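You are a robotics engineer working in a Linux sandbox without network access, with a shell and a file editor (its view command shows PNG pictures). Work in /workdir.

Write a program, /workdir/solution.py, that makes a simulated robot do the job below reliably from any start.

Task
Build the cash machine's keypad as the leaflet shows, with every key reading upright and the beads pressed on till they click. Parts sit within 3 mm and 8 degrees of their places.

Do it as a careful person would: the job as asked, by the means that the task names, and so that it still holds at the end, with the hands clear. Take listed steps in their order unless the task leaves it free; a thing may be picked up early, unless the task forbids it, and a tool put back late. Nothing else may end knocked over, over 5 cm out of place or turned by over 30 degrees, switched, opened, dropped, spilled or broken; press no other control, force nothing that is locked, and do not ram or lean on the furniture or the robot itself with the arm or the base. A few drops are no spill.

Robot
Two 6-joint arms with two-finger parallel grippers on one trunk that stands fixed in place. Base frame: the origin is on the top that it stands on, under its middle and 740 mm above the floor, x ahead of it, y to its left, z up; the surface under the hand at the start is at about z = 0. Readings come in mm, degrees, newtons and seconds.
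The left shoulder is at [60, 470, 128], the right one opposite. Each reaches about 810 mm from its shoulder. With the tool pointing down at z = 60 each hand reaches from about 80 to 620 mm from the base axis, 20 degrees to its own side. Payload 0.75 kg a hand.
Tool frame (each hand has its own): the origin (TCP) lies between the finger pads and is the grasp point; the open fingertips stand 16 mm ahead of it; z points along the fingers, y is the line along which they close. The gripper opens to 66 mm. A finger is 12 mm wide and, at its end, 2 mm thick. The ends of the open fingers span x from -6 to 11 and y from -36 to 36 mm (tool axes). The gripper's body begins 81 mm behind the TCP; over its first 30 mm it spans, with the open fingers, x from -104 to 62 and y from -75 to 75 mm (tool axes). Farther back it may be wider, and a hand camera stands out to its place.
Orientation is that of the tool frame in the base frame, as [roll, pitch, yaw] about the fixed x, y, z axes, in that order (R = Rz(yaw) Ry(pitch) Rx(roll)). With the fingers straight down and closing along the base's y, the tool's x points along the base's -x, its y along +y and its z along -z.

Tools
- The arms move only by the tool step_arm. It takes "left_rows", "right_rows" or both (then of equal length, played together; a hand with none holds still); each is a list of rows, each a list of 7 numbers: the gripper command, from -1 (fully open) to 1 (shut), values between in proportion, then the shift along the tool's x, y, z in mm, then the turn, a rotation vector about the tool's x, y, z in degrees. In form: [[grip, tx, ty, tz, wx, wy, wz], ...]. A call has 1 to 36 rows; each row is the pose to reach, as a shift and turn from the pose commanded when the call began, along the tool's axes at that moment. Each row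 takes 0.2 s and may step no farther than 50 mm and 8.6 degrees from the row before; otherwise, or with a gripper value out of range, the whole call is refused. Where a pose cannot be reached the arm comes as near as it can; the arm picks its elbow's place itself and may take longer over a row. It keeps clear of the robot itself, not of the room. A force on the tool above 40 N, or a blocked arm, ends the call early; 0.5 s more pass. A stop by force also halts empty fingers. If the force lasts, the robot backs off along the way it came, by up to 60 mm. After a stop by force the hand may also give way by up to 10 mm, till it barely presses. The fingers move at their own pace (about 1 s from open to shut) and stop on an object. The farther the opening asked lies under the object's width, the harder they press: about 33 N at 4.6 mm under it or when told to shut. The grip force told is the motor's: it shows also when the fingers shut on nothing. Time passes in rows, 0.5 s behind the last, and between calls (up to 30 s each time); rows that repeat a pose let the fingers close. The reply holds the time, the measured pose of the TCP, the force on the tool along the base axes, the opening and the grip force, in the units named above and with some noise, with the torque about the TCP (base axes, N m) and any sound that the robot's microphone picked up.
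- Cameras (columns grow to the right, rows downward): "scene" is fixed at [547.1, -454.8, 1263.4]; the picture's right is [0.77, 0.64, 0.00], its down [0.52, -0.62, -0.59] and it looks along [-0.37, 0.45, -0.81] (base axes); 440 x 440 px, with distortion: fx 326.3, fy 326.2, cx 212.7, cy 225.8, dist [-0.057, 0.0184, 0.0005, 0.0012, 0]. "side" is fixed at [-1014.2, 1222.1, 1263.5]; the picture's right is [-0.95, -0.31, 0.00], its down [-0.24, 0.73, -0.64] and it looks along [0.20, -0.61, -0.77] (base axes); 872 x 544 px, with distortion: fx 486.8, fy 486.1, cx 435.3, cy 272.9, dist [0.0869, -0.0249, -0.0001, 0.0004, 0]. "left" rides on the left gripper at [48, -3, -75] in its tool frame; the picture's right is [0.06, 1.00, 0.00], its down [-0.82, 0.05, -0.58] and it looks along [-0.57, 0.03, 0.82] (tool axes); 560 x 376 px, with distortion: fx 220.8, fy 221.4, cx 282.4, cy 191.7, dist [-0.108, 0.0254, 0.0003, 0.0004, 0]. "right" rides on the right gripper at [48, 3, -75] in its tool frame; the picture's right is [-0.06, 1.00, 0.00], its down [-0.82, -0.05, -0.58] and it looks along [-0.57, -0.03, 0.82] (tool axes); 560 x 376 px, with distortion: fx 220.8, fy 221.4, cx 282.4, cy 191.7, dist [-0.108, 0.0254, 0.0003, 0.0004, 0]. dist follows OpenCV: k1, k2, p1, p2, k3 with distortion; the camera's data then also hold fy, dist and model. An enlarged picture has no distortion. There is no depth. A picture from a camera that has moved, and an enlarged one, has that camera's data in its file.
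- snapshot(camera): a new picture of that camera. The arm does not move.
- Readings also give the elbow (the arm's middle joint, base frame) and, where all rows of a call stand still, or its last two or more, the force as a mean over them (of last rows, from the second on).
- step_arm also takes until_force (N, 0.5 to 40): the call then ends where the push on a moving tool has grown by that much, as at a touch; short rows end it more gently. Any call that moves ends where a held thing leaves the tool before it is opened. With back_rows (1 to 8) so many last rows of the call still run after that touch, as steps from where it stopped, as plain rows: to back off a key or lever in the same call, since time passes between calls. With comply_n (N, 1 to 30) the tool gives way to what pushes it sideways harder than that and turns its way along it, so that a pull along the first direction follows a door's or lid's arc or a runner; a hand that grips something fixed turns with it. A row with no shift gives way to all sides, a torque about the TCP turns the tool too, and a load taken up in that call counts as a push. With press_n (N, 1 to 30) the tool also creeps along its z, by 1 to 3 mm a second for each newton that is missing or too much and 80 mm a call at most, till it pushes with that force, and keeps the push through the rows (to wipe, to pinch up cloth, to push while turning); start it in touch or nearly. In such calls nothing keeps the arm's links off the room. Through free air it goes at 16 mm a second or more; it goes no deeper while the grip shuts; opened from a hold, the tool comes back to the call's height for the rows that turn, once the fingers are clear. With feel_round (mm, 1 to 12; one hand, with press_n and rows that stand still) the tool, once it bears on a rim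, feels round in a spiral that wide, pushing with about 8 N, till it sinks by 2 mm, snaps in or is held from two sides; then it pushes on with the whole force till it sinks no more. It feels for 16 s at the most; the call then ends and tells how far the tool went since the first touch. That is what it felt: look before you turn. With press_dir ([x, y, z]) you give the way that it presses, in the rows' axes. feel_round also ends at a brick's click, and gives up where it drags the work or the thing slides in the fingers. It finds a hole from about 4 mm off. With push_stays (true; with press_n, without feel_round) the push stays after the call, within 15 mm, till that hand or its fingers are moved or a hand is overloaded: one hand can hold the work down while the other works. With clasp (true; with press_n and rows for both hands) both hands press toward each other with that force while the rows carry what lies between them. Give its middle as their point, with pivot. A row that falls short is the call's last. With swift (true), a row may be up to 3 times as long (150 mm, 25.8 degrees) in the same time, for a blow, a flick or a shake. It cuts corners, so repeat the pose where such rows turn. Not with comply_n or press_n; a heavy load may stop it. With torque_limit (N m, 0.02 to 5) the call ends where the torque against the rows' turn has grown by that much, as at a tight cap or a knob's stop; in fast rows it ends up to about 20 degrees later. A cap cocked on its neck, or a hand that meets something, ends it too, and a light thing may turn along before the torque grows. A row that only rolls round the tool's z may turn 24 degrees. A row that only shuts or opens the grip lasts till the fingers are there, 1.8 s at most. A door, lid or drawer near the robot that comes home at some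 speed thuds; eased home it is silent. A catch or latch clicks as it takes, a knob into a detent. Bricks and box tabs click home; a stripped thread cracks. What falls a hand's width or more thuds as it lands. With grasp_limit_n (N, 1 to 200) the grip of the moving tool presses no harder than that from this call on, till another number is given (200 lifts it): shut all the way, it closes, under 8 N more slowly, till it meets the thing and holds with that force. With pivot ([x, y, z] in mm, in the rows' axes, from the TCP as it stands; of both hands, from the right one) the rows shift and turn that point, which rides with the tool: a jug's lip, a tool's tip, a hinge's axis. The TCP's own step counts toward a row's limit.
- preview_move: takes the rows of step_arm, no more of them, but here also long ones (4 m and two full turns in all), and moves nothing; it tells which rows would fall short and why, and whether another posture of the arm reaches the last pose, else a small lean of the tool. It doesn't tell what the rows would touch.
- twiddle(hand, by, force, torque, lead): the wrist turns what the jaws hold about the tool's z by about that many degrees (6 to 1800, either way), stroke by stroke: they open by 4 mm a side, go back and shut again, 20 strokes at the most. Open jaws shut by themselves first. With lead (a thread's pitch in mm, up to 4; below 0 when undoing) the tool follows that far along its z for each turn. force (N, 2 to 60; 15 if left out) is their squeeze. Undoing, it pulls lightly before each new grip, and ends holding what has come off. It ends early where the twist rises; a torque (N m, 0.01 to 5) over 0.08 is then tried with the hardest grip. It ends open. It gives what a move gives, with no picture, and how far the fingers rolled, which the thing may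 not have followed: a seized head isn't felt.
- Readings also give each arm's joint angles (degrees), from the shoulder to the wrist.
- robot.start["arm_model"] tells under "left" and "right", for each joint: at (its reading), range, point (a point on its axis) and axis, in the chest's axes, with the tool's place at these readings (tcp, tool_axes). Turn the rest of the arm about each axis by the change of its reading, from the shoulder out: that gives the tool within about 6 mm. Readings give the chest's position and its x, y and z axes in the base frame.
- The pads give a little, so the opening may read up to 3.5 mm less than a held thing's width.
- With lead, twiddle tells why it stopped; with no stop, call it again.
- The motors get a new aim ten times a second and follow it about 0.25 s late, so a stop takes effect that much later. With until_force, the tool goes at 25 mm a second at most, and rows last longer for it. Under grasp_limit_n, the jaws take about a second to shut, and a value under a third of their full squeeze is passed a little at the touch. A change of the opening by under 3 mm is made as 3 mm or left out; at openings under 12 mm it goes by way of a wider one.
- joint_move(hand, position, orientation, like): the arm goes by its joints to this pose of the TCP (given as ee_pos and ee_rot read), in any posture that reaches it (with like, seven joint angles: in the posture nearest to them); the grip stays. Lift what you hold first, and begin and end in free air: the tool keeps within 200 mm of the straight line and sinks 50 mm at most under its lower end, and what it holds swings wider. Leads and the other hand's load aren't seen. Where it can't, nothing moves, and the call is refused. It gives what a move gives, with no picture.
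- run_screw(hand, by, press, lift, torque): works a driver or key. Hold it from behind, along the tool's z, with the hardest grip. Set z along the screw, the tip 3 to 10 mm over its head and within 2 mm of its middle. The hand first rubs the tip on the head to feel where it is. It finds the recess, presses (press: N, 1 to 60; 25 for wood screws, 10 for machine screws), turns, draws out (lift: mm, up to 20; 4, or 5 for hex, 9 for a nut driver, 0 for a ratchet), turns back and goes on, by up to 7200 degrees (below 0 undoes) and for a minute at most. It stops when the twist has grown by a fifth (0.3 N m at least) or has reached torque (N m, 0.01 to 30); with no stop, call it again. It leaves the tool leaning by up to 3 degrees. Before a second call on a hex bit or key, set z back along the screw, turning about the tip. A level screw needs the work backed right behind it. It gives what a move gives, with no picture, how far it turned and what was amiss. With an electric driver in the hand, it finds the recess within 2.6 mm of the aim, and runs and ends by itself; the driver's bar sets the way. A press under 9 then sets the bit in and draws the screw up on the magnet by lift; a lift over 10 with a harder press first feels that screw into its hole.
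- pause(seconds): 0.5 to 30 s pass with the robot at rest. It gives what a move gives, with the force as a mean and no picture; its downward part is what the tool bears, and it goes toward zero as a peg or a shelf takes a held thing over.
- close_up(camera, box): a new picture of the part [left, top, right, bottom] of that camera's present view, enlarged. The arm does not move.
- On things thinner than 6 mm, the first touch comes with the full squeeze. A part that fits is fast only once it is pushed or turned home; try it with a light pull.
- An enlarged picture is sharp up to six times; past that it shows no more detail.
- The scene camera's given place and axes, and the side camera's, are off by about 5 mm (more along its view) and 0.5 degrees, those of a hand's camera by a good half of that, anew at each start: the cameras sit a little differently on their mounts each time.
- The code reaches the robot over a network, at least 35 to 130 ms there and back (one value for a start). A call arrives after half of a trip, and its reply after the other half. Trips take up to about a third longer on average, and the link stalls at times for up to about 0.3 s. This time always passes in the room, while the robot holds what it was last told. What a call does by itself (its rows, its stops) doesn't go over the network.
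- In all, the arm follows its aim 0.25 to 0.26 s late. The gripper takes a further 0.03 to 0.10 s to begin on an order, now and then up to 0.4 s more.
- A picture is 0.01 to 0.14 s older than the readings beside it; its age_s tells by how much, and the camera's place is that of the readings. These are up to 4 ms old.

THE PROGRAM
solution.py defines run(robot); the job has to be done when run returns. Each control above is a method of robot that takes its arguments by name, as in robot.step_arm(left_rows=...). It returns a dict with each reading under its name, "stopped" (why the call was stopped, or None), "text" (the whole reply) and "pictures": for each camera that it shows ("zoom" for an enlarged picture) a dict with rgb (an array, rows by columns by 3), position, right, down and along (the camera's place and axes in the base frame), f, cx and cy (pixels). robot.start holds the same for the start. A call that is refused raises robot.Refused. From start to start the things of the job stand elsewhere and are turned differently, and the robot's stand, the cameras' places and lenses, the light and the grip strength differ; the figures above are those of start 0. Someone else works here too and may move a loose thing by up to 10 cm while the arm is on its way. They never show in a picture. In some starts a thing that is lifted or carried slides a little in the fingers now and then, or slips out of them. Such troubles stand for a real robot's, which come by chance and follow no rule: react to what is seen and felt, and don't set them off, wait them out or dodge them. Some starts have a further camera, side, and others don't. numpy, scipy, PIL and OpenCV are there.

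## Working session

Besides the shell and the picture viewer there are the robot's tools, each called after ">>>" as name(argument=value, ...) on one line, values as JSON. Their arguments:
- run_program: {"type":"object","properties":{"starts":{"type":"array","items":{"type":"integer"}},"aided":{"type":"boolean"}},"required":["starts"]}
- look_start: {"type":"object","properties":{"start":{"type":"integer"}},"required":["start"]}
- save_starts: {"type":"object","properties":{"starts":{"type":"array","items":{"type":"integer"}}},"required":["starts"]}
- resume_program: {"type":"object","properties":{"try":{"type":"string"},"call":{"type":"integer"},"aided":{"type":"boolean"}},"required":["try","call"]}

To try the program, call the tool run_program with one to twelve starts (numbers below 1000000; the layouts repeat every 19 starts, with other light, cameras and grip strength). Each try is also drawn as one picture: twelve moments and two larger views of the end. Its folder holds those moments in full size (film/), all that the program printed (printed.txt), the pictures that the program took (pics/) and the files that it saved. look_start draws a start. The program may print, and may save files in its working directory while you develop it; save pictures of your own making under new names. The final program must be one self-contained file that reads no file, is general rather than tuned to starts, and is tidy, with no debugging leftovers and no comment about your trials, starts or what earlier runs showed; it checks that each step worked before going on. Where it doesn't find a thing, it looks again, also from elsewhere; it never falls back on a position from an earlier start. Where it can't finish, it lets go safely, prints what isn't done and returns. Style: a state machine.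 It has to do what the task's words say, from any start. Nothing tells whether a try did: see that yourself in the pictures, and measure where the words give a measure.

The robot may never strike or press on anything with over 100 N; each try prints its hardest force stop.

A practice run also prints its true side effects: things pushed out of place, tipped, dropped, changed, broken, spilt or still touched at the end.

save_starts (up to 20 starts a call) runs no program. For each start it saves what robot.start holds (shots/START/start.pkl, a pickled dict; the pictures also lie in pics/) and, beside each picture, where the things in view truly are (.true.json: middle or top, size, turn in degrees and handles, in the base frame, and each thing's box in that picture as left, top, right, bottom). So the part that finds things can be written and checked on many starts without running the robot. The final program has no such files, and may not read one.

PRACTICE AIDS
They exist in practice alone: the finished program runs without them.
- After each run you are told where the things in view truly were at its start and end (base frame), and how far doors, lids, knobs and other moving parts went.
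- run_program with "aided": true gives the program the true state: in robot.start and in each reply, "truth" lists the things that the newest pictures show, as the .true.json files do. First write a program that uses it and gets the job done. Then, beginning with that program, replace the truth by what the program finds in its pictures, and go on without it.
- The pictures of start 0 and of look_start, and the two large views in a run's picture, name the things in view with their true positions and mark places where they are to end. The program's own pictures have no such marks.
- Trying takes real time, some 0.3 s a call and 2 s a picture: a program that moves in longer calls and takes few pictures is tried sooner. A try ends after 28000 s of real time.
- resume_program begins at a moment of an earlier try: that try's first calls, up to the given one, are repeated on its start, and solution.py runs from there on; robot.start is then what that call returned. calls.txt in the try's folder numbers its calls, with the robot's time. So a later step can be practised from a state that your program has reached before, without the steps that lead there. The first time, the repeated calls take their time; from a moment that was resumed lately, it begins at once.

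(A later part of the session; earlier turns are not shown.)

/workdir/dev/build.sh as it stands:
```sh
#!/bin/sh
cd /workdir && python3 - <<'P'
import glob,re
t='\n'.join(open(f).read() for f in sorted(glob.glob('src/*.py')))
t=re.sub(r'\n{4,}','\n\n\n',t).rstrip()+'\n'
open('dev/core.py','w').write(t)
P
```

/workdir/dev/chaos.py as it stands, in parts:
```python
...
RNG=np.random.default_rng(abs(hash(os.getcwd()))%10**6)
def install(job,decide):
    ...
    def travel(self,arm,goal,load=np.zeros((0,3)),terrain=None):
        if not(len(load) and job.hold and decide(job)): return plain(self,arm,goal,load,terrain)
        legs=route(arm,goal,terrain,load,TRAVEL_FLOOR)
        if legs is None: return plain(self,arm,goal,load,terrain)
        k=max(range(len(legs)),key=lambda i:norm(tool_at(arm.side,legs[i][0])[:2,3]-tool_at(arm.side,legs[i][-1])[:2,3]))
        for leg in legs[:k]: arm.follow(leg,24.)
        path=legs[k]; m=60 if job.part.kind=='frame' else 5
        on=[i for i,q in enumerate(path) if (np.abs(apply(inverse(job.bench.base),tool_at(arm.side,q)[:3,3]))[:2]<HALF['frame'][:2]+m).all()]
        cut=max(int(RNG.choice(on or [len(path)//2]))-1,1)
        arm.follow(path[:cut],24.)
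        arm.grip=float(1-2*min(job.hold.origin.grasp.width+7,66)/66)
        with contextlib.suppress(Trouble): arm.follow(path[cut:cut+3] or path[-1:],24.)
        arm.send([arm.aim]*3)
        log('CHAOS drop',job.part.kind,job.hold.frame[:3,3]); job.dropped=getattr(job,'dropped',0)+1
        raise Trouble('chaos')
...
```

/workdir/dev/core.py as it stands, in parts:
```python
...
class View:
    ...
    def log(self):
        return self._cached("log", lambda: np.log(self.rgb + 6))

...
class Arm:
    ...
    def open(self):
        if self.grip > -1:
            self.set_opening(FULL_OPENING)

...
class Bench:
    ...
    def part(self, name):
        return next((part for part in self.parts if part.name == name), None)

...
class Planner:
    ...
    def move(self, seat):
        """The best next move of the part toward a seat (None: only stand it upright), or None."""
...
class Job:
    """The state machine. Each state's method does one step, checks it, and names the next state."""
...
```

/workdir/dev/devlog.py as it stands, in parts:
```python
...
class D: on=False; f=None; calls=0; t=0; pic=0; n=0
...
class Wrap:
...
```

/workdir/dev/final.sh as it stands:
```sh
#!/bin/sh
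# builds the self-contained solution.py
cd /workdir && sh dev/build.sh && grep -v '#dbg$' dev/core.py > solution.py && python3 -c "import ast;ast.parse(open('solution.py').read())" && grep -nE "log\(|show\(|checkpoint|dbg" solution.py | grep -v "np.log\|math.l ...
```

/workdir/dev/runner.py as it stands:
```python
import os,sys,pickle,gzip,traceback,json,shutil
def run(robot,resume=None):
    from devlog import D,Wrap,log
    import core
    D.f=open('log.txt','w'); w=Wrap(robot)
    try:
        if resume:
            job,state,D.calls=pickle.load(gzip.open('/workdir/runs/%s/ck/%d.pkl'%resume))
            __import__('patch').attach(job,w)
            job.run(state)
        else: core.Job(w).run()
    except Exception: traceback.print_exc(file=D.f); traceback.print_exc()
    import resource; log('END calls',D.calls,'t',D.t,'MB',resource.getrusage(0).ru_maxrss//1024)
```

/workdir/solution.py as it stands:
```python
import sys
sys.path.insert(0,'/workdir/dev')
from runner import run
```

```bash
cd /workdir; cat src/j_hands.py src/i_plan.py; sed -n 1,330p src/h_bench.py
```

```text
# ---------------------------------------------------------------- moving and looking

class Hands:
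    """Both arms at the bench. One works while the other waits aside."""

    SURVEY = [(140, 330, -12), (245, 330, 0), (335, 330, 0), (400, 330, 12),
              (400, 110, 12), (335, 110, 0), (245, 110, 0), (150, 120, -12)]

    def __init__(self, robot, bench):
        self.link, self.bench = Link(robot), bench
        self.arms = [Arm(self.link, side) for side in ("left", "right")]
        self.busy = None

    def travel(self, arm, goal, load=np.zeros((0, 3)), terrain=None):
        if self.busy is not arm:
            self.rest()
        self.busy = arm
        floor = UNKNOWN_FLOOR if self.bench.base is None else TRAVEL_FLOOR
        legs = route(arm, goal, terrain or self.bench.terrain(), load, floor)
        if legs is None:
            raise Trouble("no free way for the %s arm" % arm.side)
        for leg in legs:
            arm.follow(leg, 24.0 if len(load) else 36.0)

    def park(self, arm):
        self.busy = arm
        self.travel(arm, pose((270, arm.sign * 410, 210), DOWN))
        self.busy = None

    def rest(self):
        if self.busy:
            self.park(self.busy)

    def withdraw(self):
        """Draws the working hand back along its fingers, as far as it can go."""
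        for distance in (STANDOFF, STANDOFF / 2):
            goal = self.busy.tool @ pose(-Z * distance)
            if self.busy.room(goal) > 0:
                self.busy.slide(goal, 8)
                return

    def glance(self, arm, screens=()):
        """A whole picture, which also tells where the hand truly is. The screens are what the hand holds."""
        view = arm.picture()
        before = arm.tool  #dbg
        view.registered = self.bench.register(arm, arm.reading, view, grid_pose(view))
        if view.registered and self.bench.unexplained.any():
            self.bench.carve(view)
        if not view.registered:
            self.bench.register_by_plate(arm, view, screens)
        log('   glance', arm.side, view.registered, step_to(arm.tool, before), arm.q.round())  #dbg
        return view

    def survey(self, spin):
        """Pictures of the whole bench from above, the hands turned by spin; the first ones also calibrate the cameras."""
        shots = []
        for arm in sorted(self.arms, key=lambda arm: arm is not self.busy):
            self.park(arm)
            arm.open()
        for arm in self.arms:
            mine = []
            for x, y, lean in self.SURVEY:
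                with contextlib.suppress(Trouble):
                    self.travel(arm, pose((x, arm.sign * y, 230), turn(Y * -lean) @ turn(Z * spin * arm.sign) @ DOWN))
                view = arm.picture()
                mine.append((arm, arm.reading, view))
            arm.mounted = arm.mounted or fit_mount(arm, [view for _, _, view in mine])
            shots += mine
        for arm, reading, view in shots:
            view.camera = arm.calibration.true(reading) @ arm.mount
        views = [view for _, _, view in shots]
        grids = [grid_pose(view) for view in views]
        if self.bench.lines is None:
            self.bench.anchor(views, grids)
        for shot, grid in zip(shots, grids):
            shot[2].registered = self.bench.register(*shot, grid)
        for arm, reading, view in shots:
            if not view.registered:
                view.camera = arm.calibration.true(reading) @ arm.mount
        return views

    def look_at(self, point, radius, toward=None, nearest=0):
        """Goes where a camera sees the point well; returns a whole picture and an enlarged one."""
        terrain = self.bench.terrain()
        for arm, tool in itertools.islice(viewpoints(self.arms, point, terrain, toward, self.busy, nearest), 4):
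            try:
                self.travel(arm, tool, terrain=terrain)
            except Trouble:
                continue
            arm.open()
            return self.glance(arm), arm.picture(point, radius)
        raise Trouble("no way to look at a spot")

# ---------------------------------------------------------------- planning ways and viewpoints

TRAVEL_FLOOR, UNKNOWN_FLOOR = 30.0, 130.0
STANDOFF = 40.0


@functools.lru_cache(maxsize=256)
def hand_points(opening):
    """Points on the fingertips, and on the rest of the hand."""
    return (finger_points(opening, (0, 3, 6, 10, 15, 21, 28)),
            np.concatenate([finger_points(opening, (36, 45, 55, 66, 78)), HAND_BODY]))


def route(arm, goal, terrain, load, floor):
    """Legs of a joint path that keeps the hand and its load just over the terrain, or None."""
    points = np.concatenate([*hand_points(arm.opening), load])
    end = arm.joints(goal)[0]
    count = int(max(np.abs(end - arm.q)[:3].max() / 1.3, np.abs(end - arm.q)[3:].max() / 6)) + 3
    readings = [tool_at(arm.side, q) for q in np.linspace(arm.q, end, count)]
    errors = np.linspace(arm.calibration.error(readings[0]), arm.calibration.error(readings[-1]), count)
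    tools = np.array([nudged(reading, error) for reading, error in zip(readings, errors)])
    tools[:, 2, 3] = np.linspace(tools[0, 2, 3], tools[-1, 2, 3], count)
    strides = [norm(step[3:5]) + norm(step[:3]) for step in map(step_to, tools[1:], tools)]
    way = np.r_[0, np.cumsum(strides)]
    bulge = np.sin(np.linspace(0, np.pi, count))[:, None].clip(0) ** 0.7
    inward = unit((SHOULDER[arm.side] - tools[count // 2, :3, 3]) * (1, 1, 0))
    bulky = len(load) and np.ptp(load, axis=0).max() > 80
    for spread, margin in ((15, 24), (12, 11), (7, 7), (3, 3))[0 if bulky else 1:]:
        ways = []
        for detour in (0 * X, -45 * X, 45 * X, 50 * inward, -100 * X, 120 * inward):
            places = tools[:, :3, 3] + bulge * detour
            swept = np.einsum("nij,mj->nmi", tools[:, :3, :3], points) + places[:, None]
            need = places[:, 2] + np.maximum(margin - terrain.clearance(swept, spread, floor), 0)
            lift = (need - places[:, 2] - 0.8 * np.abs(way[:, None] - way)).max(1).clip(0)
            places[:, 2] += lift
            ways.append((lift.max() + 0.3 * norm(detour), places))
        for _, places in sorted(ways, key=lambda option: option[0]):
            readings = np.array([nudged(pose(place, tool[:3, :3]), -error) for place, tool, error in zip(places, tools, errors)])
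            path, stretch = joints_for(arm.side, readings)
            rooms, guards = room(arm.side, path, stretch), foot_room(arm.side, readings)
            least = min(0.0, rooms[0] if places[0, 2] < tools[0, 2, 3] + 1 else 0.0) - 0.7
            if rooms.min() > least and guards.min() > min(20, *foot_room(arm.side, tools[[0, -1]])) - 6 \
                    and np.abs(np.diff(path, axis=0)).max() < 45:
                legs = [list(np.linspace(arm.q, path[0], 5)[1:]), list(path[1:]), list(np.linspace(path[-1], end, 5)[1:])]
                if places[-1, 2] < tools[-1, 2, 3] + 4:
                    legs[1:] = [legs[1] + [end]]
                return legs if places[0, 2] > tools[0, 2, 3] + 4 else legs[1:]
    return None


def viewpoints(arms, point, terrain, toward, busy, nearest):
    """Arms and tool poses from which a camera sees the point well, the best first.
    The camera lies in the direction toward, or steeply above."""
    options = []
    for arm, yaw, lean in itertools.product(arms, range(0, 360, 30), (-20, 0, 20, 35)):
        axes = turn(Z * yaw) @ turn(Y * -lean) @ DOWN
        for aside, distance in ((0, 75), (-50, 70), (40, 75), (0, 125), (-70, 120), (-100, 190), (0, 200)):
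            tool = pose(point - axes @ (aside, 0, distance), axes)
            q, stretch = joints_for(arm.side, tool)
            if distance >= nearest and room(arm.side, q, stretch) > 0 and foot_room(arm.side, tool) > 25:
                sight = apply(tool, arm.mount[:3, 3]) - point
                off = abs(angle(sight, Z) - 20) if toward is None else angle(sight, toward)
                cost = off + 0.12 * norm(sight) + 0.05 * np.abs(q - arm.q).max() + 0.1 * abs(lean)
                options.append((cost + (0 if arm is busy else 12), arm, tool))
    points = np.concatenate(hand_points(FULL_OPENING))
    for _, arm, tool in sorted(options, key=lambda option: option[0]):
        ray = np.linspace(point + 10 * Z, apply(tool, arm.mount[:3, 3]), 12)[3:]
        if terrain.clearance(apply(tool, points), 12, TRAVEL_FLOOR) > 14 and terrain.clearance(ray, 0) > 0 \
                and arm.room(tool) > 2:
            yield arm, tool

# ---------------------------------------------------------------- the bench seen from above

class Chart:
    """A grid of cells over the bench; rows run along x."""

    LOW, HIGH = np.array([-60.0, -700]), np.array([760.0, 700])

    def __init__(self, cell):
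        self.cell = cell
        self.shape = tuple(((self.HIGH - self.LOW) / cell).astype(int))

    def spots(self, cells):
        return self.LOW + self.cell * np.asarray(cells, float)

    def cells(self, points):
        return np.round((np.asarray(points)[..., :2] - self.LOW) / self.cell).astype(int)

    def fill(self, image, points, value):
        cv2.fillConvexPoly(image, cv2.convexHull(self.cells(points)[:, ::-1].astype(np.int32)), value)

    def mask(self, *hulls):
        image = np.zeros(self.shape, np.uint8)
        for points in hulls:
            self.fill(image, points, 1)
        return image > 0

    def share(self, views, height, mask_of, screens=()):
        """For each cell, the share of the views that show mask_of(view) at that height over it."""
        total, weight = np.zeros((2,) + self.shape, np.float32)
        spots = self.spots(np.moveaxis(np.indices(self.shape), 0, -1))
        for view in views:
            rise = view.eye[2] - height
            distance = np.sqrt(((spots - view.eye[:2]) ** 2).sum(-1) + rise ** 2)
            near = distance < 1.7 * rise
            points = np.c_[spots[near], np.full(near.sum(), height)]
            uv = view.project(points)
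            clear = view.free(uv) & (view.local(points)[:, 2] > 0.5 * distance[near])
            clear &= lookup(view.cover(*screens).astype(np.float32), uv) < 0.5
            trust = clear * (rise / distance[near]) ** 4
            total[near] += trust * lookup(mask_of(view).astype(np.float32), uv)
            weight[near] += trust
        return total / (weight + 1e-3)


def find_mat(views, chart):
    """Low and high corner of the mat, or None."""
    green = morph(chart.share(views, MAT_TOP, lambda view: view.colours.mat) > 0.5, cv2.MORPH_OPEN, 3)
    if green.sum() * chart.cell ** 2 < 40000:
        return None
    spots = chart.spots(np.argwhere(green))
    limits = np.percentile(spots, [0.1, 99.9], axis=0)
    for axis, end, reach in itertools.product((0, 1), (0, 1), (6.0, 3.0)):
        ends = np.c_[limits, [MAT_TOP] * 2]
        ends[:, axis] = limits[end, axis]
        side = segment(*ends, np.eye(3)[axis] * (2 * end - 1), RISE, 4.0)
        moves = []
        for view in views:
            if (view.eye[axis] - limits[end, axis]) * (2 * end - 1) < 30:
                design, miss, found, _ = find_edges(view, np.eye(4), side, reach)
                found &= np.abs(design[:, 3 + axis]) > 0.6
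                moves += list(miss[found] / design[found, 3 + axis])
        if len(moves) > 10:
            limits[end, axis] += np.median(moves)
    return limits


def find_plate(views, chart, card, holes, edges_of, heights):
    """Fit of a card plate as large as the frame, with or without the key holes, in a chart of card colour."""
    reach = int(145 / chart.cell)
    spots = np.moveaxis(np.indices((2 * reach + 1,) * 2) - reach, 0, -1) * chart.cell
    padded = cv2.copyMakeBorder(card, *(reach,) * 4, cv2.BORDER_CONSTANT)
    guesses = []
    for yaw in range(-180, 180, 6):
        local = spots @ turn(Z * yaw)[:2, :2]
        outside = (np.abs(local) - HALF["frame"][:2]).max(-1)
        in_holes = np.any([(np.abs(local - seat[:2]) < HALF[kind_of(name)][:2] - 2).all(-1)
                           for name, seat in KEY_SEATS.items()], 0)
        body, rim = (outside < 0) & ~in_holes, (outside > 0) & (outside < 14)
        pattern = body / body.sum() - rim / rim.sum() + (-1 if holes else 1) * in_holes / in_holes.sum()
        score = cv2.matchTemplate(padded, pattern.astype(np.float32), cv2.TM_CCORR)
        guesses.append((score.max(), yaw, chart.spots(np.unravel_index(score.argmax(), score.shape))))
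    _, yaw, spot = max(guesses, key=lambda guess: guess[0])
    views = sorted(views, key=lambda view: -view.free(view.project(apply(flat(*spot, 20), BASE_SOLID * 0.7))).sum()
                   * view.scale((*spot, 20)))[:5]
    fits = [fit_edges(views, flat(*spot, height, yaw + half_turn), edges_of, (0.1, 0.1, 5, 6, 6, 0.4), (9, 5, 3, 1.5))
            for half_turn in (0, 180) for height in heights]
    return max(fits, key=lambda fit: fit.support)


def bright_card(view):
    colours = view.colours
    card = colours.warm & ~colours.yellow & ~colours.red & ~view.hidden
    return card & (colours.light > 0.7 * np.percentile(colours.light[card], 85)) if card.any() else card


def coloured(view):
    """Pixels that are neither mat nor table; the grey round the switch's red button counts with it."""
    colours = view.colours
    red = morph(colours.red & ~view.hidden, cv2.MORPH_OPEN, 1)
    return colours.warm | colours.lime | colours.black | morph(red, cv2.MORPH_DILATE, 5 * view.focal[0] / view.eye[2])


class Bench:
    """What is known of the bench. Its frame is the robot's, made square and level with the mat's ruling."""

    LEAFLET_GAP, LEAFLET_HALF, LEAFLET_SLOPE, LEAFLET_TOP = 38.0, 215.0, 1.88, 275.0

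    def __init__(self):
        self.lines = None
        self.mat = None
        self.base = None
        self.parts = []
        self.chart = Chart(2.0)
        self.unexplained = np.zeros(self.chart.shape, bool)
        self.clutter = np.zeros(self.chart.shape, np.float32)
        self.fallen = None

    def anchor(self, views, grids):
        """Places the mat's heavy lines where the read camera poses put them on average."""
        phases = [np.exp(2j * np.pi * (view.eye[:2] - grid[0][:2, 3] + grid[2]) / (5 * GRID))
                  for view, grid in zip(views, grids) if grid and None not in grid[2]]
        if phases:
            self.lines = np.angle(np.sum(phases, 0)) / (2 * np.pi) * 5 * GRID

    def register(self, arm, reading, view, grid):
        """Corrects a view's camera and the arm's calibration by the mat's ruling; returns whether it could."""
        expected = arm.calibration.true(reading) @ arm.mount
        view.camera = expected
        if grid is None or self.lines is None:
            return False
        camera, covariance, heavy = grid[0].copy(), grid[1], grid[2]
        doubt = moved_covariance(arm.calibration.doubt(reading), expected[:3, 3] - reading[:3, 3]) + covariance
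        for axis in range(2):
            offset = camera[axis, 3] + self.lines[axis] - expected[axis, 3]
            nearest = wrap(offset, GRID)
            counted = nearest if heavy[axis] is None else wrap(offset - heavy[axis], 5 * GRID)
            sure = doubt[3 + axis, 3 + axis] < 1.5 ** 2
            if sure and abs(counted - nearest) > 1:
                arm.calibration.loosen()
                return False
            if heavy[axis] is None and not sure:
                return False
            camera[axis, 3] = expected[axis, 3] + counted
        surprise = step_to(camera, expected)
        if surprise @ np.linalg.solve(doubt, surprise) > 60:
            arm.calibration.loosen()
            return False
        tool = camera @ inverse(arm.mount)
        arm.calibration.learn(reading, tool, moved_covariance(covariance, tool[:3, 3] - camera[:3, 3]))
        view.camera = arm.calibration.true(reading) @ arm.mount
        return True

    def top_plate(self):
        """Pose and edges of the frame if it is seated, else of the base; and the seated parts that stand above it."""
        frame = self.part("frame")
        if frame is None or not frame.seated:
            return self.base, base_edges, []
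        return frame.pose, frame_edges, [solid for part in self.parts if part.seated and part.place[2] > frame.place[2] + 1
                                         for solid in part.solids()]

    def fit_plate(self, views, screens, prior, reaches):
        """Fit of the keypad's top plate to those of its edges that the screens do not hide, or None."""
        plate, edges_of, standing = self.top_plate()
        views = [view.masked(morph(view.cover(*screens, *standing), cv2.MORPH_DILATE, 0.5 * view.scale(plate[:3, 3])))
                 for view in views]
        starts = [step_to(shifted(self.base, Z * (plate[2, 3] - BASE_TOP)), plate), *SIDE_STEPS / 2]
        fit = best_fit(views, plate, edges_of, prior, reaches, starts, 0.9)
        log('   plate', fit.support, fit.seen, step_to(fit.pose, plate))  #dbg
        show(views[0], 'base' if edges_of is base_edges else 'frame', fit.pose)  #dbg
        return fit if fit.support > 0.6 and fit.seen > 0.1 else None

    def register_by_plate(self, arm, view, screens):
        """Corrects a view's camera and the arm's calibration by the keypad's edges; returns whether it could."""
        fit = self.fit_plate([view], screens, (0.5, 0.5, 0.5, 3, 3, 1.5), (5, 3, 1.5, 1.0))
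        if fit is None or fit.support < 0.7 or fit.seen < 0.2:
            return False
        tool = self.top_plate()[0] @ inverse(fit.pose) @ arm.tool
        covariance = 9 * moved_covariance(fit.covariance, tool[:3, 3] - fit.pose[:3, 3])
        if norm(step_to(tool, arm.tool)) > 2:
            arm.calibration.loosen()
        arm.calibration.learn(arm.reading, tool, covariance)
        view.camera = arm.tool @ arm.mount
        return True

    def part(self, name):
        return next((part for part in self.parts if part.name == name), None)

    def on_keypad(self, place, margin=0.0):
        return bool((np.abs(apply(inverse(self.base), place)) < HALF["frame"] + margin)[:2].all())

    def work_area(self, margin):
        (near, right), (far, left) = self.mat
        return self.chart.mask(np.array([(x, y) for x in (50, far + margin) for y in (right - margin, left + margin)]))

    def map_plates(self, views):
        """Finds the mat and the base if they are not known yet, and the frame while it is loose."""
        if self.mat is None:
            self.mat = find_mat(views, self.chart)
            if self.mat is None:
                return
        coarse = Chart(4.0)
        card = coarse.share(views, BASE_TOP - 3, bright_card) * self.work_area(35)[::2, ::2][:coarse.shape[0]]
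        frame = self.part("frame")
        if not (frame and frame.seated):
            free = card if self.base is None else card * ~coarse.mask(apply(self.base, BASE_SOLID))
            fit = find_plate(views, coarse, free, True, frame_edges, (FRAME_RACK + 3, MAT_TOP + 3))
            self.parts = [part for part in self.parts if part is not frame]
            if fit.support > 0.5:
                self.parts.append(Part("frame", fit.pose, "frame"))
                card *= ~coarse.mask(*self.parts[-1].solids())
        if self.base is None:
            fit = find_plate(views, coarse, card, False, base_edges, (BASE_TOP,))
            if fit.support > 0.65:
                self.base = flat(*fit.pose[:2, 3], BASE_TOP, yaw_of(fit.pose))

    def map_loose_things(self, views):
        """Charts where small things lie, and how high the large ones may be."""
        plates = [apply(self.base, BASE_SOLID)] + [part.solids()[0] for part in self.parts if part.kind == "frame"]
        shares = [self.chart.share(views, height, coloured, plates) for height in (8, 19)]
        filled = morph(np.maximum(*shares) > 0.6, cv2.MORPH_CLOSE, 2) & (self.fixed_heights(self.chart) < 9)
        filled &= ~morph(self.chart.mask(*plates), cv2.MORPH_DILATE, 2)
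        large = morph(filled, cv2.MORPH_OPEN, 14) & ~self.work_area(-25)
        for _ in range(4):
            large = morph(large, cv2.MORPH_DILATE, 1) & filled | large
        depth = cv2.distanceTransform(large.astype(np.uint8), cv2.DIST_L2, 3) * self.chart.cell
        self.clutter = np.where(large, np.minimum(18 + 2.0 * depth, 125), 0).astype(np.float32)
        self.unexplained = morph(filled & ~large & self.work_area(70), cv2.MORPH_OPEN, 1)
        for part in self.parts:
            self.explain(part)

    def suspect(self, points):
        """Marks the bench under some points as taken by something unknown."""
        self.unexplained |= self.chart.mask(points) & (self.fixed_heights(self.chart) <= MAT_TOP)

    def explain(self, part):
        covered = self.chart.mask(*part.solids())
        self.unexplained &= ~morph(covered, cv2.MORPH_DILATE, 4)
        self.unexplained &= morph(self.unexplained, cv2.MORPH_OPEN, 2) | ~morph(covered, cv2.MORPH_DILATE, 10)

    def carve(self, view):
        """Clears the unexplained cells through which a view shows bare mat or table."""
        cells = np.argwhere(self.unexplained)
        spots = self.chart.spots(cells)
        points = np.c_[spots, self.ground(spots) + 5]
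        uv, colours = view.project(points), view.colours
        table = colours.grey & ~morph(coloured(view), cv2.MORPH_DILATE, 4) & (colours.light < 250)
        bare = np.zeros(view.shape, bool)
        for mask, darkest in ((colours.mat, 0.4), (table, 0.7)):
            if mask.any():
                bare |= mask & (colours.light > darkest * np.median(colours.light[mask]))
        bare = morph(bare, cv2.MORPH_OPEN, 2)
        near = np.linalg.norm(points - view.eye, axis=1) < 1.4 * view.eye[2]
        self.unexplained[tuple(cells[near & view.free(uv) & (lookup(bare.astype(np.float32), uv) > 0.5)].T)] = False

    def leads(self):
        """Middles of the unexplained patches, with their radii."""
        depth = cv2.distanceTransform(self.unexplained.astype(np.uint8), cv2.DIST_L2, 5)
        depth, leads = blur(depth, 1.0) * self.chart.cell, []
        while depth.max() > 3.0:
            row, column = np.unravel_index(depth.argmax(), depth.shape)
            leads.append((self.chart.spots((row, column)), float(depth.max())))
            cv2.circle(depth, (int(column), int(row)), int(max(depth.max() + 8, 15) / self.chart.cell), 0, -1)
        return leads

    def ground(self, spot):
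        """Height of the mat or the table at a spot, or at several."""
        return MAT_TOP * ((spot[..., :2] > self.mat[0]) & (spot[..., :2] < self.mat[1])).all(-1)

    def levels(self, point):
        """Heights of the flat grounds on which a part near a point may lie, the likeliest first."""
        local = np.abs(apply(inverse(self.base), point)[:2]) - HALF["frame"][:2]
        framed = any(part.seated and part.kind == "frame" for part in self.parts)
        bench = list(dict.fromkeys(self.ground(point + np.r_[[0 * Z], 50 * CORNERS])))
        keypad = [BASE_TOP + FRAME_THICKNESS, BASE_TOP] if framed else [BASE_TOP, BASE_TOP - POCKET_DEPTH]
        return bench if local.max() > 15 else bench[:1] + keypad[:1] if local.max() > 0 else keypad

    def fixed_heights(self, chart):
        """Height chart of the robot's own feet, the mat, the leaflet and the base with its jig."""
        heights = np.zeros(chart.shape, np.float32)
        if self.base is not None:
            (near, right), (far, left) = self.mat
            chart.fill(heights, np.array([(near, right), (near, left), (far, right), (far, left)]), MAT_TOP)
            rows, columns = (chart.LOW[axis] + chart.cell * np.arange(chart.shape[axis]) for axis in range(2))
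            wedge = np.clip((rows - far - self.LEAFLET_GAP) * self.LEAFLET_SLOPE, 0, self.LEAFLET_TOP)
            np.maximum(heights, wedge[:, None] * (np.abs(columns - self.base[1, 3]) < self.LEAFLET_HALF), out=heights)
            chart.fill(heights, apply(self.base, CORNERS * (85, 111, 0)), BASE_TOP - 8)
            chart.fill(heights, apply(self.base, BASE_SOLID), BASE_TOP)
            chart.fill(heights, apply(self.base, POCKET_MIDDLE + CORNERS * (*POCKET_HALF, 0)), BASE_TOP - POCKET_DEPTH)
            for peg in PEGS:
                chart.fill(heights, apply(self.base, peg + ring(4, 0)), BASE_TOP + PEG_HEIGHT)
        for foot in SHOULDER.values():
            chart.fill(heights, foot + ring(108, 0, 24), 35)
            chart.fill(heights, foot + ring(68, 0, 24), 170)
        chart.fill(heights, ring(52, 0, 24), 25)
        chart.fill(heights, ring(36, 0, 24), 900)
        return heights

    def terrain(self, *without, caution=1.0):
        """All that stands on the bench, without some parts; with less caution the large things are taken to be lower."""
        chart = Chart(1.0)
        heights = self.fixed_heights(chart)
        others = np.maximum(self.clutter * caution, self.unexplained * np.float32(30 * (caution > 0)))
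        np.maximum(heights, cv2.resize(others, chart.shape[::-1], interpolation=cv2.INTER_NEAREST), out=heights)
        things = np.zeros_like(heights)
        solids = [solid for part in self.parts if part not in without for solid in part.solids()]
        for solid in sorted(solids, key=lambda solid: solid[:, 2].max()):
            chart.fill(things, solid, float(solid[:, 2].max()))
        np.maximum(heights, things, out=heights)
        if self.fallen is not None:
            heights += 35 * caution * chart.mask(self.fallen + ring(170, 0))
        return Terrain(chart, heights)


class Terrain:
    """The height of whatever stands on each spot of the bench."""

    def __init__(self, chart, heights):
        self.chart = chart
        self._spread = {0: heights}

    def heights(self, points, spread):
        """Greatest height within so many millimetres of each point."""
        if spread not in self._spread:
            self._spread[spread] = cv2.dilate(self._spread[0], disc(spread))
        cells = np.clip(self.chart.cells(points), 0, np.array(self.chart.shape) - 1)
        return self._spread[spread][cells[..., 0], cells[..., 1]]

    def clearance(self, points, spread, floor=0.0):
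        return (points[..., 2] - np.maximum(self.heights(points, spread), floor)).min(-1)
```

```bash
cd /workdir; sh dev/final.sh; cp -r src /tmp/src_026
```

```text
256:    def log(self):
  2673  16065 132763 solution.py
```

>>> run_program(starts=[200,203,217,219])

```text
start 200: the program ran to its end; ended at 1191 s after 826 calls; force stops 0; side effects: none; picture: runs/027_start200/film.png
truly, at the start (base frame, mm): push switch middle [513.0, 101.0, 10.0], turned -106.0 degrees; spring stick middle [442.0, 194.0, 16.0], turned -96.0 degrees; key frame middle [400.0, -215.0, 23.0], turned -90.0 degrees; number one key middle [367.0, 425.0, 19.0], turned 176.0 degrees; number two key middle [282.0, -128.0, 19.0], turned 68.0 degrees; number three key middle [273.0, 183.0, 19.0], turned 38.0 degrees; number four key middle [306.0, 293.0, 19.0], turned 24.0 degrees; number five key middle [202.0, -221.0, 14.0], turned -95.0 degrees; number six key middle [312.0, 379.0, 19.0], turned 99.0 degrees; number seven key middle [150.0, -1.0, 11.0], turned -28.0 degrees; number eight key middle [221.0, 319.0, 19.0], turned -53.0 degrees; number nine key middle [520.0, 28.0, 13.0], turned -8.0 degrees; cancel key middle [254.0, 405.0, 19.0], turned 147.0 degrees; confirm key middle [248.0, -317.0, 19.0], turned -128.0 degrees; red bead middle [433.0, -81.0, 16.0], turned 135.0 degrees; red bead middle [504.0, -134.0, 8.0], turned -3.0 degrees
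truly, at the end (base frame, mm): spring stick middle [328.0, -17.0, 22.0], turned -89.0 degrees; key frame middle [330.0, 39.0, 35.0], turned -90.0 degrees; number one key middle [368.0, 106.0, 43.0], turned -90.0 degrees; number two key middle [368.0, 68.0, 43.0], turned -90.0 degrees; number three key middle [367.0, 30.0, 43.0], turned -90.0 degrees; number four key middle [329.0, 106.0, 43.0], turned -90.0 degrees; number five key middle [330.0, 67.0, 43.0], turned -90.0 degrees; number six key middle [330.0, 29.0, 43.0], turned -90.0 degrees; number seven key middle [291.0, 105.0, 43.0], turned -90.0 degrees; number eight key middle [292.0, 67.0, 43.0], turned -90.0 degrees; number nine key middle [293.0, 30.0, 43.0], turned -90.0 degrees; cancel key middle [362.0, -17.0, 41.0], turned -90.0 degrees; confirm key middle [305.0, -16.0, 41.0], turned -90.0 degrees; red bead middle [268.0, 130.0, 46.0], turned 99.0 degrees; red bead middle [330.0, -53.0, 46.0], turned 170.0 degrees; red bead middle [392.0, 129.0, 46.0], turned -9.0 degrees
The keypad is built.

start 203: the program ran to its end; ended at 1434 s after 989 calls; force stops 0; side effects: none; picture: runs/027_start203/film.png
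truly, at the start (base frame, mm): push switch middle [354.0, 42.0, 16.0], turned -174.0 degrees; spring stick middle [406.0, 115.0, 16.0], turned -90.0 degrees; key frame middle [400.0, -365.0, 23.0], turned -90.0 degrees; number one key middle [314.0, 291.0, 15.0], turned 34.0 degrees; number two key middle [160.0, -334.0, 11.0], turned 56.0 degrees; number three key middle [326.0, 126.0, 19.0], turned 179.0 degrees; number four key middle [504.0, 212.0, 16.0], turned 52.0 degrees; number five key middle [199.0, -472.0, 11.0], turned -87.0 degrees; number six key middle [432.0, 253.0, 19.0], turned -139.0 degrees; number seven key middle [200.0, -213.0, 14.0], turned 51.0 degrees; number eight key middle [233.0, 145.0, 19.0], turned -86.0 degrees; number nine key middle [479.0, 24.0, 19.0], turned 59.0 degrees; cancel key middle [339.0, 189.0, 19.0], turned -118.0 degrees; confirm key middle [210.0, -428.0, 17.0], turned -86.0 degrees; red bead middle [509.0, -63.0, 8.0], turned 95.0 degrees; red bead middle [510.0, -160.0, 8.0], turned -178.0 degrees
truly, at the end (base frame, mm): push switch middle [298.0, -165.0, 22.0], turned 90.0 degrees; spring stick middle [329.0, -165.0, 22.0], turned -90.0 degrees; key frame middle [331.0, -109.0, 35.0], turned -90.0 degrees; number one key middle [369.0, -43.0, 43.0], turned -90.0 degrees; number two key middle [369.0, -81.0, 43.0], turned -90.0 degrees; number three key middle [369.0, -119.0, 43.0], turned -90.0 degrees; number four key middle [331.0, -43.0, 43.0], turned -90.0 degrees; number five key middle [331.0, -81.0, 43.0], turned -90.0 degrees; number six key middle [331.0, -119.0, 43.0], turned -90.0 degrees; number seven key middle [294.0, -43.0, 43.0], turned -90.0 degrees; number eight key middle [293.0,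 -82.0, 43.0], turned -90.0 degrees; number nine key middle [293.0, -120.0, 43.0], turned -90.0 degrees; cancel key middle [363.0, -165.0, 41.0], turned -90.0 degrees; confirm key middle [307.0, -165.0, 41.0], turned -90.0 degrees; red bead middle [330.0, -202.0, 46.0], turned -68.0 degrees; red bead middle [392.0, -20.0, 46.0], turned -131.0 degrees
The keypad is built.

start 217: the program ran to its end; ended at 1533 s after 1096 calls; force stops 0; side effects: none; picture: runs/027_start217/film.png
truly, at the start (base frame, mm): push switch middle [509.0, 51.0, 11.0], turned -163.0 degrees; spring stick middle [449.0, -13.0, 16.0], turned -2.0 degrees; key frame middle [400.0, -365.0, 23.0], turned -90.0 degrees; number one key middle [325.0, 186.0, 19.0], turned 82.0 degrees; number two key middle [252.0, -250.0, 19.0], turned 68.0 degrees; number three key middle [490.0, 217.0, 19.0], turned -137.0 degrees; number four key middle [236.0, 129.0, 19.0], turned 98.0 degrees; number five key middle [231.0, -346.0, 19.0], turned -92.0 degrees; number six key middle [191.0, 52.0, 13.0], turned 6.0 degrees; number seven key middle [141.0, -304.0, 11.0], turned 16.0 degrees; number eight key middle [261.0, 238.0, 19.0], turned 41.0 degrees; number nine key middle [520.0, -88.0, 13.0], turned -12.0 degrees; cancel key middle [378.0, 245.0, 19.0], turned 0.0 degrees; confirm key middle [209.0, -441.0, 17.0], turned -81.0 degrees; red bead middle [508.0, -178.0, 8.0], turned -148.0 degrees; red bead middle [465.0, -210.0, 16.0], turned -167.0 degrees
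truly, at the end (base frame, mm): push switch middle [299.0, -165.0, 22.0], turned 0.0 degrees; spring stick middle [330.0, -165.0, 22.0], turned -90.0 degrees; key frame middle [332.0, -109.0, 35.0], turned -90.0 degrees; number one key middle [370.0, -44.0, 43.0], turned -90.0 degrees; number two key middle [369.0, -82.0, 43.0], turned -90.0 degrees; number three key middle [370.0, -119.0, 43.0], turned -90.0 degrees; number four key middle [332.0, -44.0, 43.0], turned -90.0 degrees; number five key middle [331.0, -82.0, 43.0], turned -90.0 degrees; number six key middle [331.0, -119.0, 43.0], turned -90.0 degrees; number seven key middle [294.0, -44.0, 43.0], turned -90.0 degrees; number eight key middle [294.0, -82.0, 43.0], turned -90.0 degrees; number nine key middle [294.0, -119.0, 43.0], turned -90.0 degrees; cancel key middle [363.0, -165.0, 41.0], turned -90.0 degrees; confirm key middle [307.0, -166.0, 41.0], turned -90.0 degrees; red bead middle [331.0, -202.0, 46.0], turned 161.0 degrees; red bead middle [393.0, -19.0, 46.0], turned 152.0 degrees
Trouble at stick: the stick does not go into its seat
The keypad is built.

start 219: the program ran to its end; ended at 1229 s after 884 calls; force stops 0; side effects: none; picture: runs/027_start219/film.png
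truly, at the start (base frame, mm): push switch middle [513.0, 101.0, 10.0], turned -106.0 degrees; spring stick middle [442.0, 194.0, 16.0], turned -96.0 degrees; key frame middle [400.0, -215.0, 23.0], turned -90.0 degrees; number one key middle [367.0, 425.0, 19.0], turned 176.0 degrees; number two key middle [282.0, -128.0, 19.0], turned 68.0 degrees; number three key middle [273.0, 183.0, 19.0], turned 38.0 degrees; number four key middle [306.0, 293.0, 19.0], turned 24.0 degrees; number five key middle [202.0, -221.0, 14.0], turned -95.0 degrees; number six key middle [312.0, 379.0, 19.0], turned 99.0 degrees; number seven key middle [150.0, -1.0, 11.0], turned -28.0 degrees; number eight key middle [221.0, 319.0, 19.0], turned -53.0 degrees; number nine key middle [520.0, 28.0, 13.0], turned -8.0 degrees; cancel key middle [254.0, 405.0, 19.0], turned 147.0 degrees; confirm key middle [248.0, -317.0, 19.0], turned -128.0 degrees; red bead middle [433.0, -81.0, 16.0], turned 135.0 degrees; red bead middle [504.0, -134.0, 8.0], turned -3.0 degrees
truly, at the end (base frame, mm): push switch middle [299.0, -15.0, 22.0], turned -90.0 degrees; spring stick middle [329.0, -16.0, 22.0], turned -90.0 degrees; key frame middle [331.0, 41.0, 35.0], turned -90.0 degrees; number one key middle [370.0, 107.0, 43.0], turned -90.0 degrees; number two key middle [370.0, 69.0, 43.0], turned -90.0 degrees; number three key middle [369.0, 31.0, 43.0], turned -90.0 degrees; number four key middle [332.0, 107.0, 43.0], turned -90.0 degrees; number five key middle [331.0, 69.0, 43.0], turned -90.0 degrees; number six key middle [331.0, 32.0, 43.0], turned -90.0 degrees; number seven key middle [294.0, 107.0, 43.0], turned -90.0 degrees; number eight key middle [294.0, 69.0, 43.0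], turned -90.0 degrees; number nine key middle [294.0, 32.0, 43.0], turned -90.0 degrees; cancel key middle [363.0, -15.0, 41.0], turned -90.0 degrees; confirm key middle [307.0, -15.0, 41.0], turned -90.0 degrees; red bead middle [269.0, 130.0, 46.0], turned 110.0 degrees; red bead middle [330.0, -52.0, 46.0], turned 36.0 degrees
The keypad is built.
```

View /workdir/runs/027_start217/film.png

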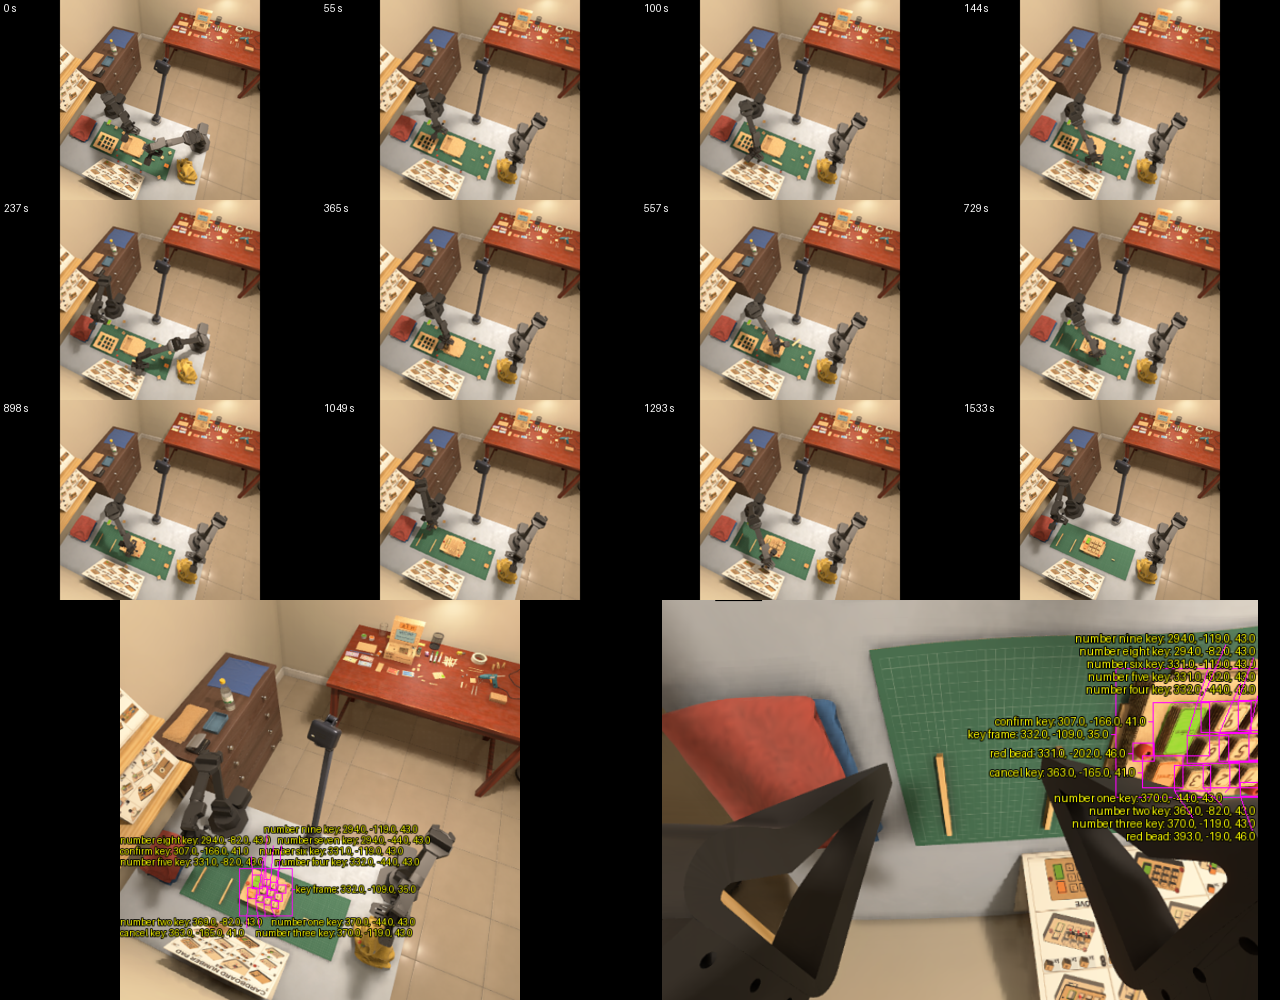

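```bash
cd /workdir; cp solution.py /tmp/solution_027.py; ls runs/027_start217; ls runs/027_start217/pics | wc -l; sed -n 1,12p runs/027_start217/calls.txt | cut -c1-200; cat runs/027_start217/printed.txt
```

```text
calls.txt
film
film.png
pics
printed.txt
solution.py
784
1 1.6 s pause
2 1.7 s snapshot
3 3.3 s pause
4 3.4 s snapshot
5 6.8 s step_arm
6 9.9 s step_arm
7 12.1 s step_arm
8 12.3 s snapshot
9 14.2 s step_arm
10 14.3 s snapshot
11 16.1 s step_arm
12 16.2 s snapshot
Trouble at stick: the stick does not go into its seat
The keypad is built.
```

```bash
cd /workdir; cat > dev/x4.py <<'E'
import traceback,core,chaos,os,resource
from core import *
from devlog import D,Wrap,log
def run(robot,calm=()):
    D.f=open('log.txt','w'); job=Job(Wrap(robot)); start=int(os.getcwd().split('start')[-1])
    def decide(j):
        if start in calm or j.stance is None or j.stance is not j.move.put or getattr(j,'dropped',0)>=5: return False
        seen=j.__dict__.setdefault('dropkinds',[])
        p={'frame':0.5,'stick':0.4,'switch':0.3}.get(j.part.kind,0.16)*(0.3 if j.part.kind in seen and j.part.kind!='key' else 1)
        if chaos.RNG.random()<p: seen.append(j.part.kind); return True
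        return False
    chaos.install(job,decide)
    try: job.run()
    except Exception: traceback.print_exc(file=D.f)
    log('END calls',D.calls,'t',D.t,'MB',resource.getrusage(0).ru_maxrss//1024)
E
python3 - <<'E'
import re
p='/workdir/dev/chaos.py'; t=open(p).read()
t=t.replace("cut=max(int(RNG.choice(on or [len(path)//2]))-1,1)","cut=max(int(RNG.choice(on if on and RNG.random()<0.4 else range(len(path))))-1,1)")
open(p,'w').write(t)
E
cat > solution.py <<'E'
import sys
sys.path.insert(0,'/workdir/dev')
import x4
def run(robot): x4.run(robot,(217,))
E
cat dev/patch.py; cat dev/lg.sh
```

```text
def attach(job,robot):
    import core
    h=job.hands
    if not hasattr(h,'link'):
        h.link=core.Link(robot)
        for a in h.arms: a.link=h.link; del a.robot
        del h.robot
    h.link.robot=robot
    if not hasattr(job.bench,'fallen'): job.bench.fallen=None
#!/bin/sh
# lg.sh run from_call to_call [extra exclude]
awk -v a=$2 -v b=$3 '/^==/{for(i=1;i<=NF;i++) if($i=="call") c=$(i+1)} c+0>=a&&c+0<=b' /workdir/runs/$1/log.txt | grep -vE "^   err|glance|TEXT|settled${4:+|$4}" | cut -c1-190
```

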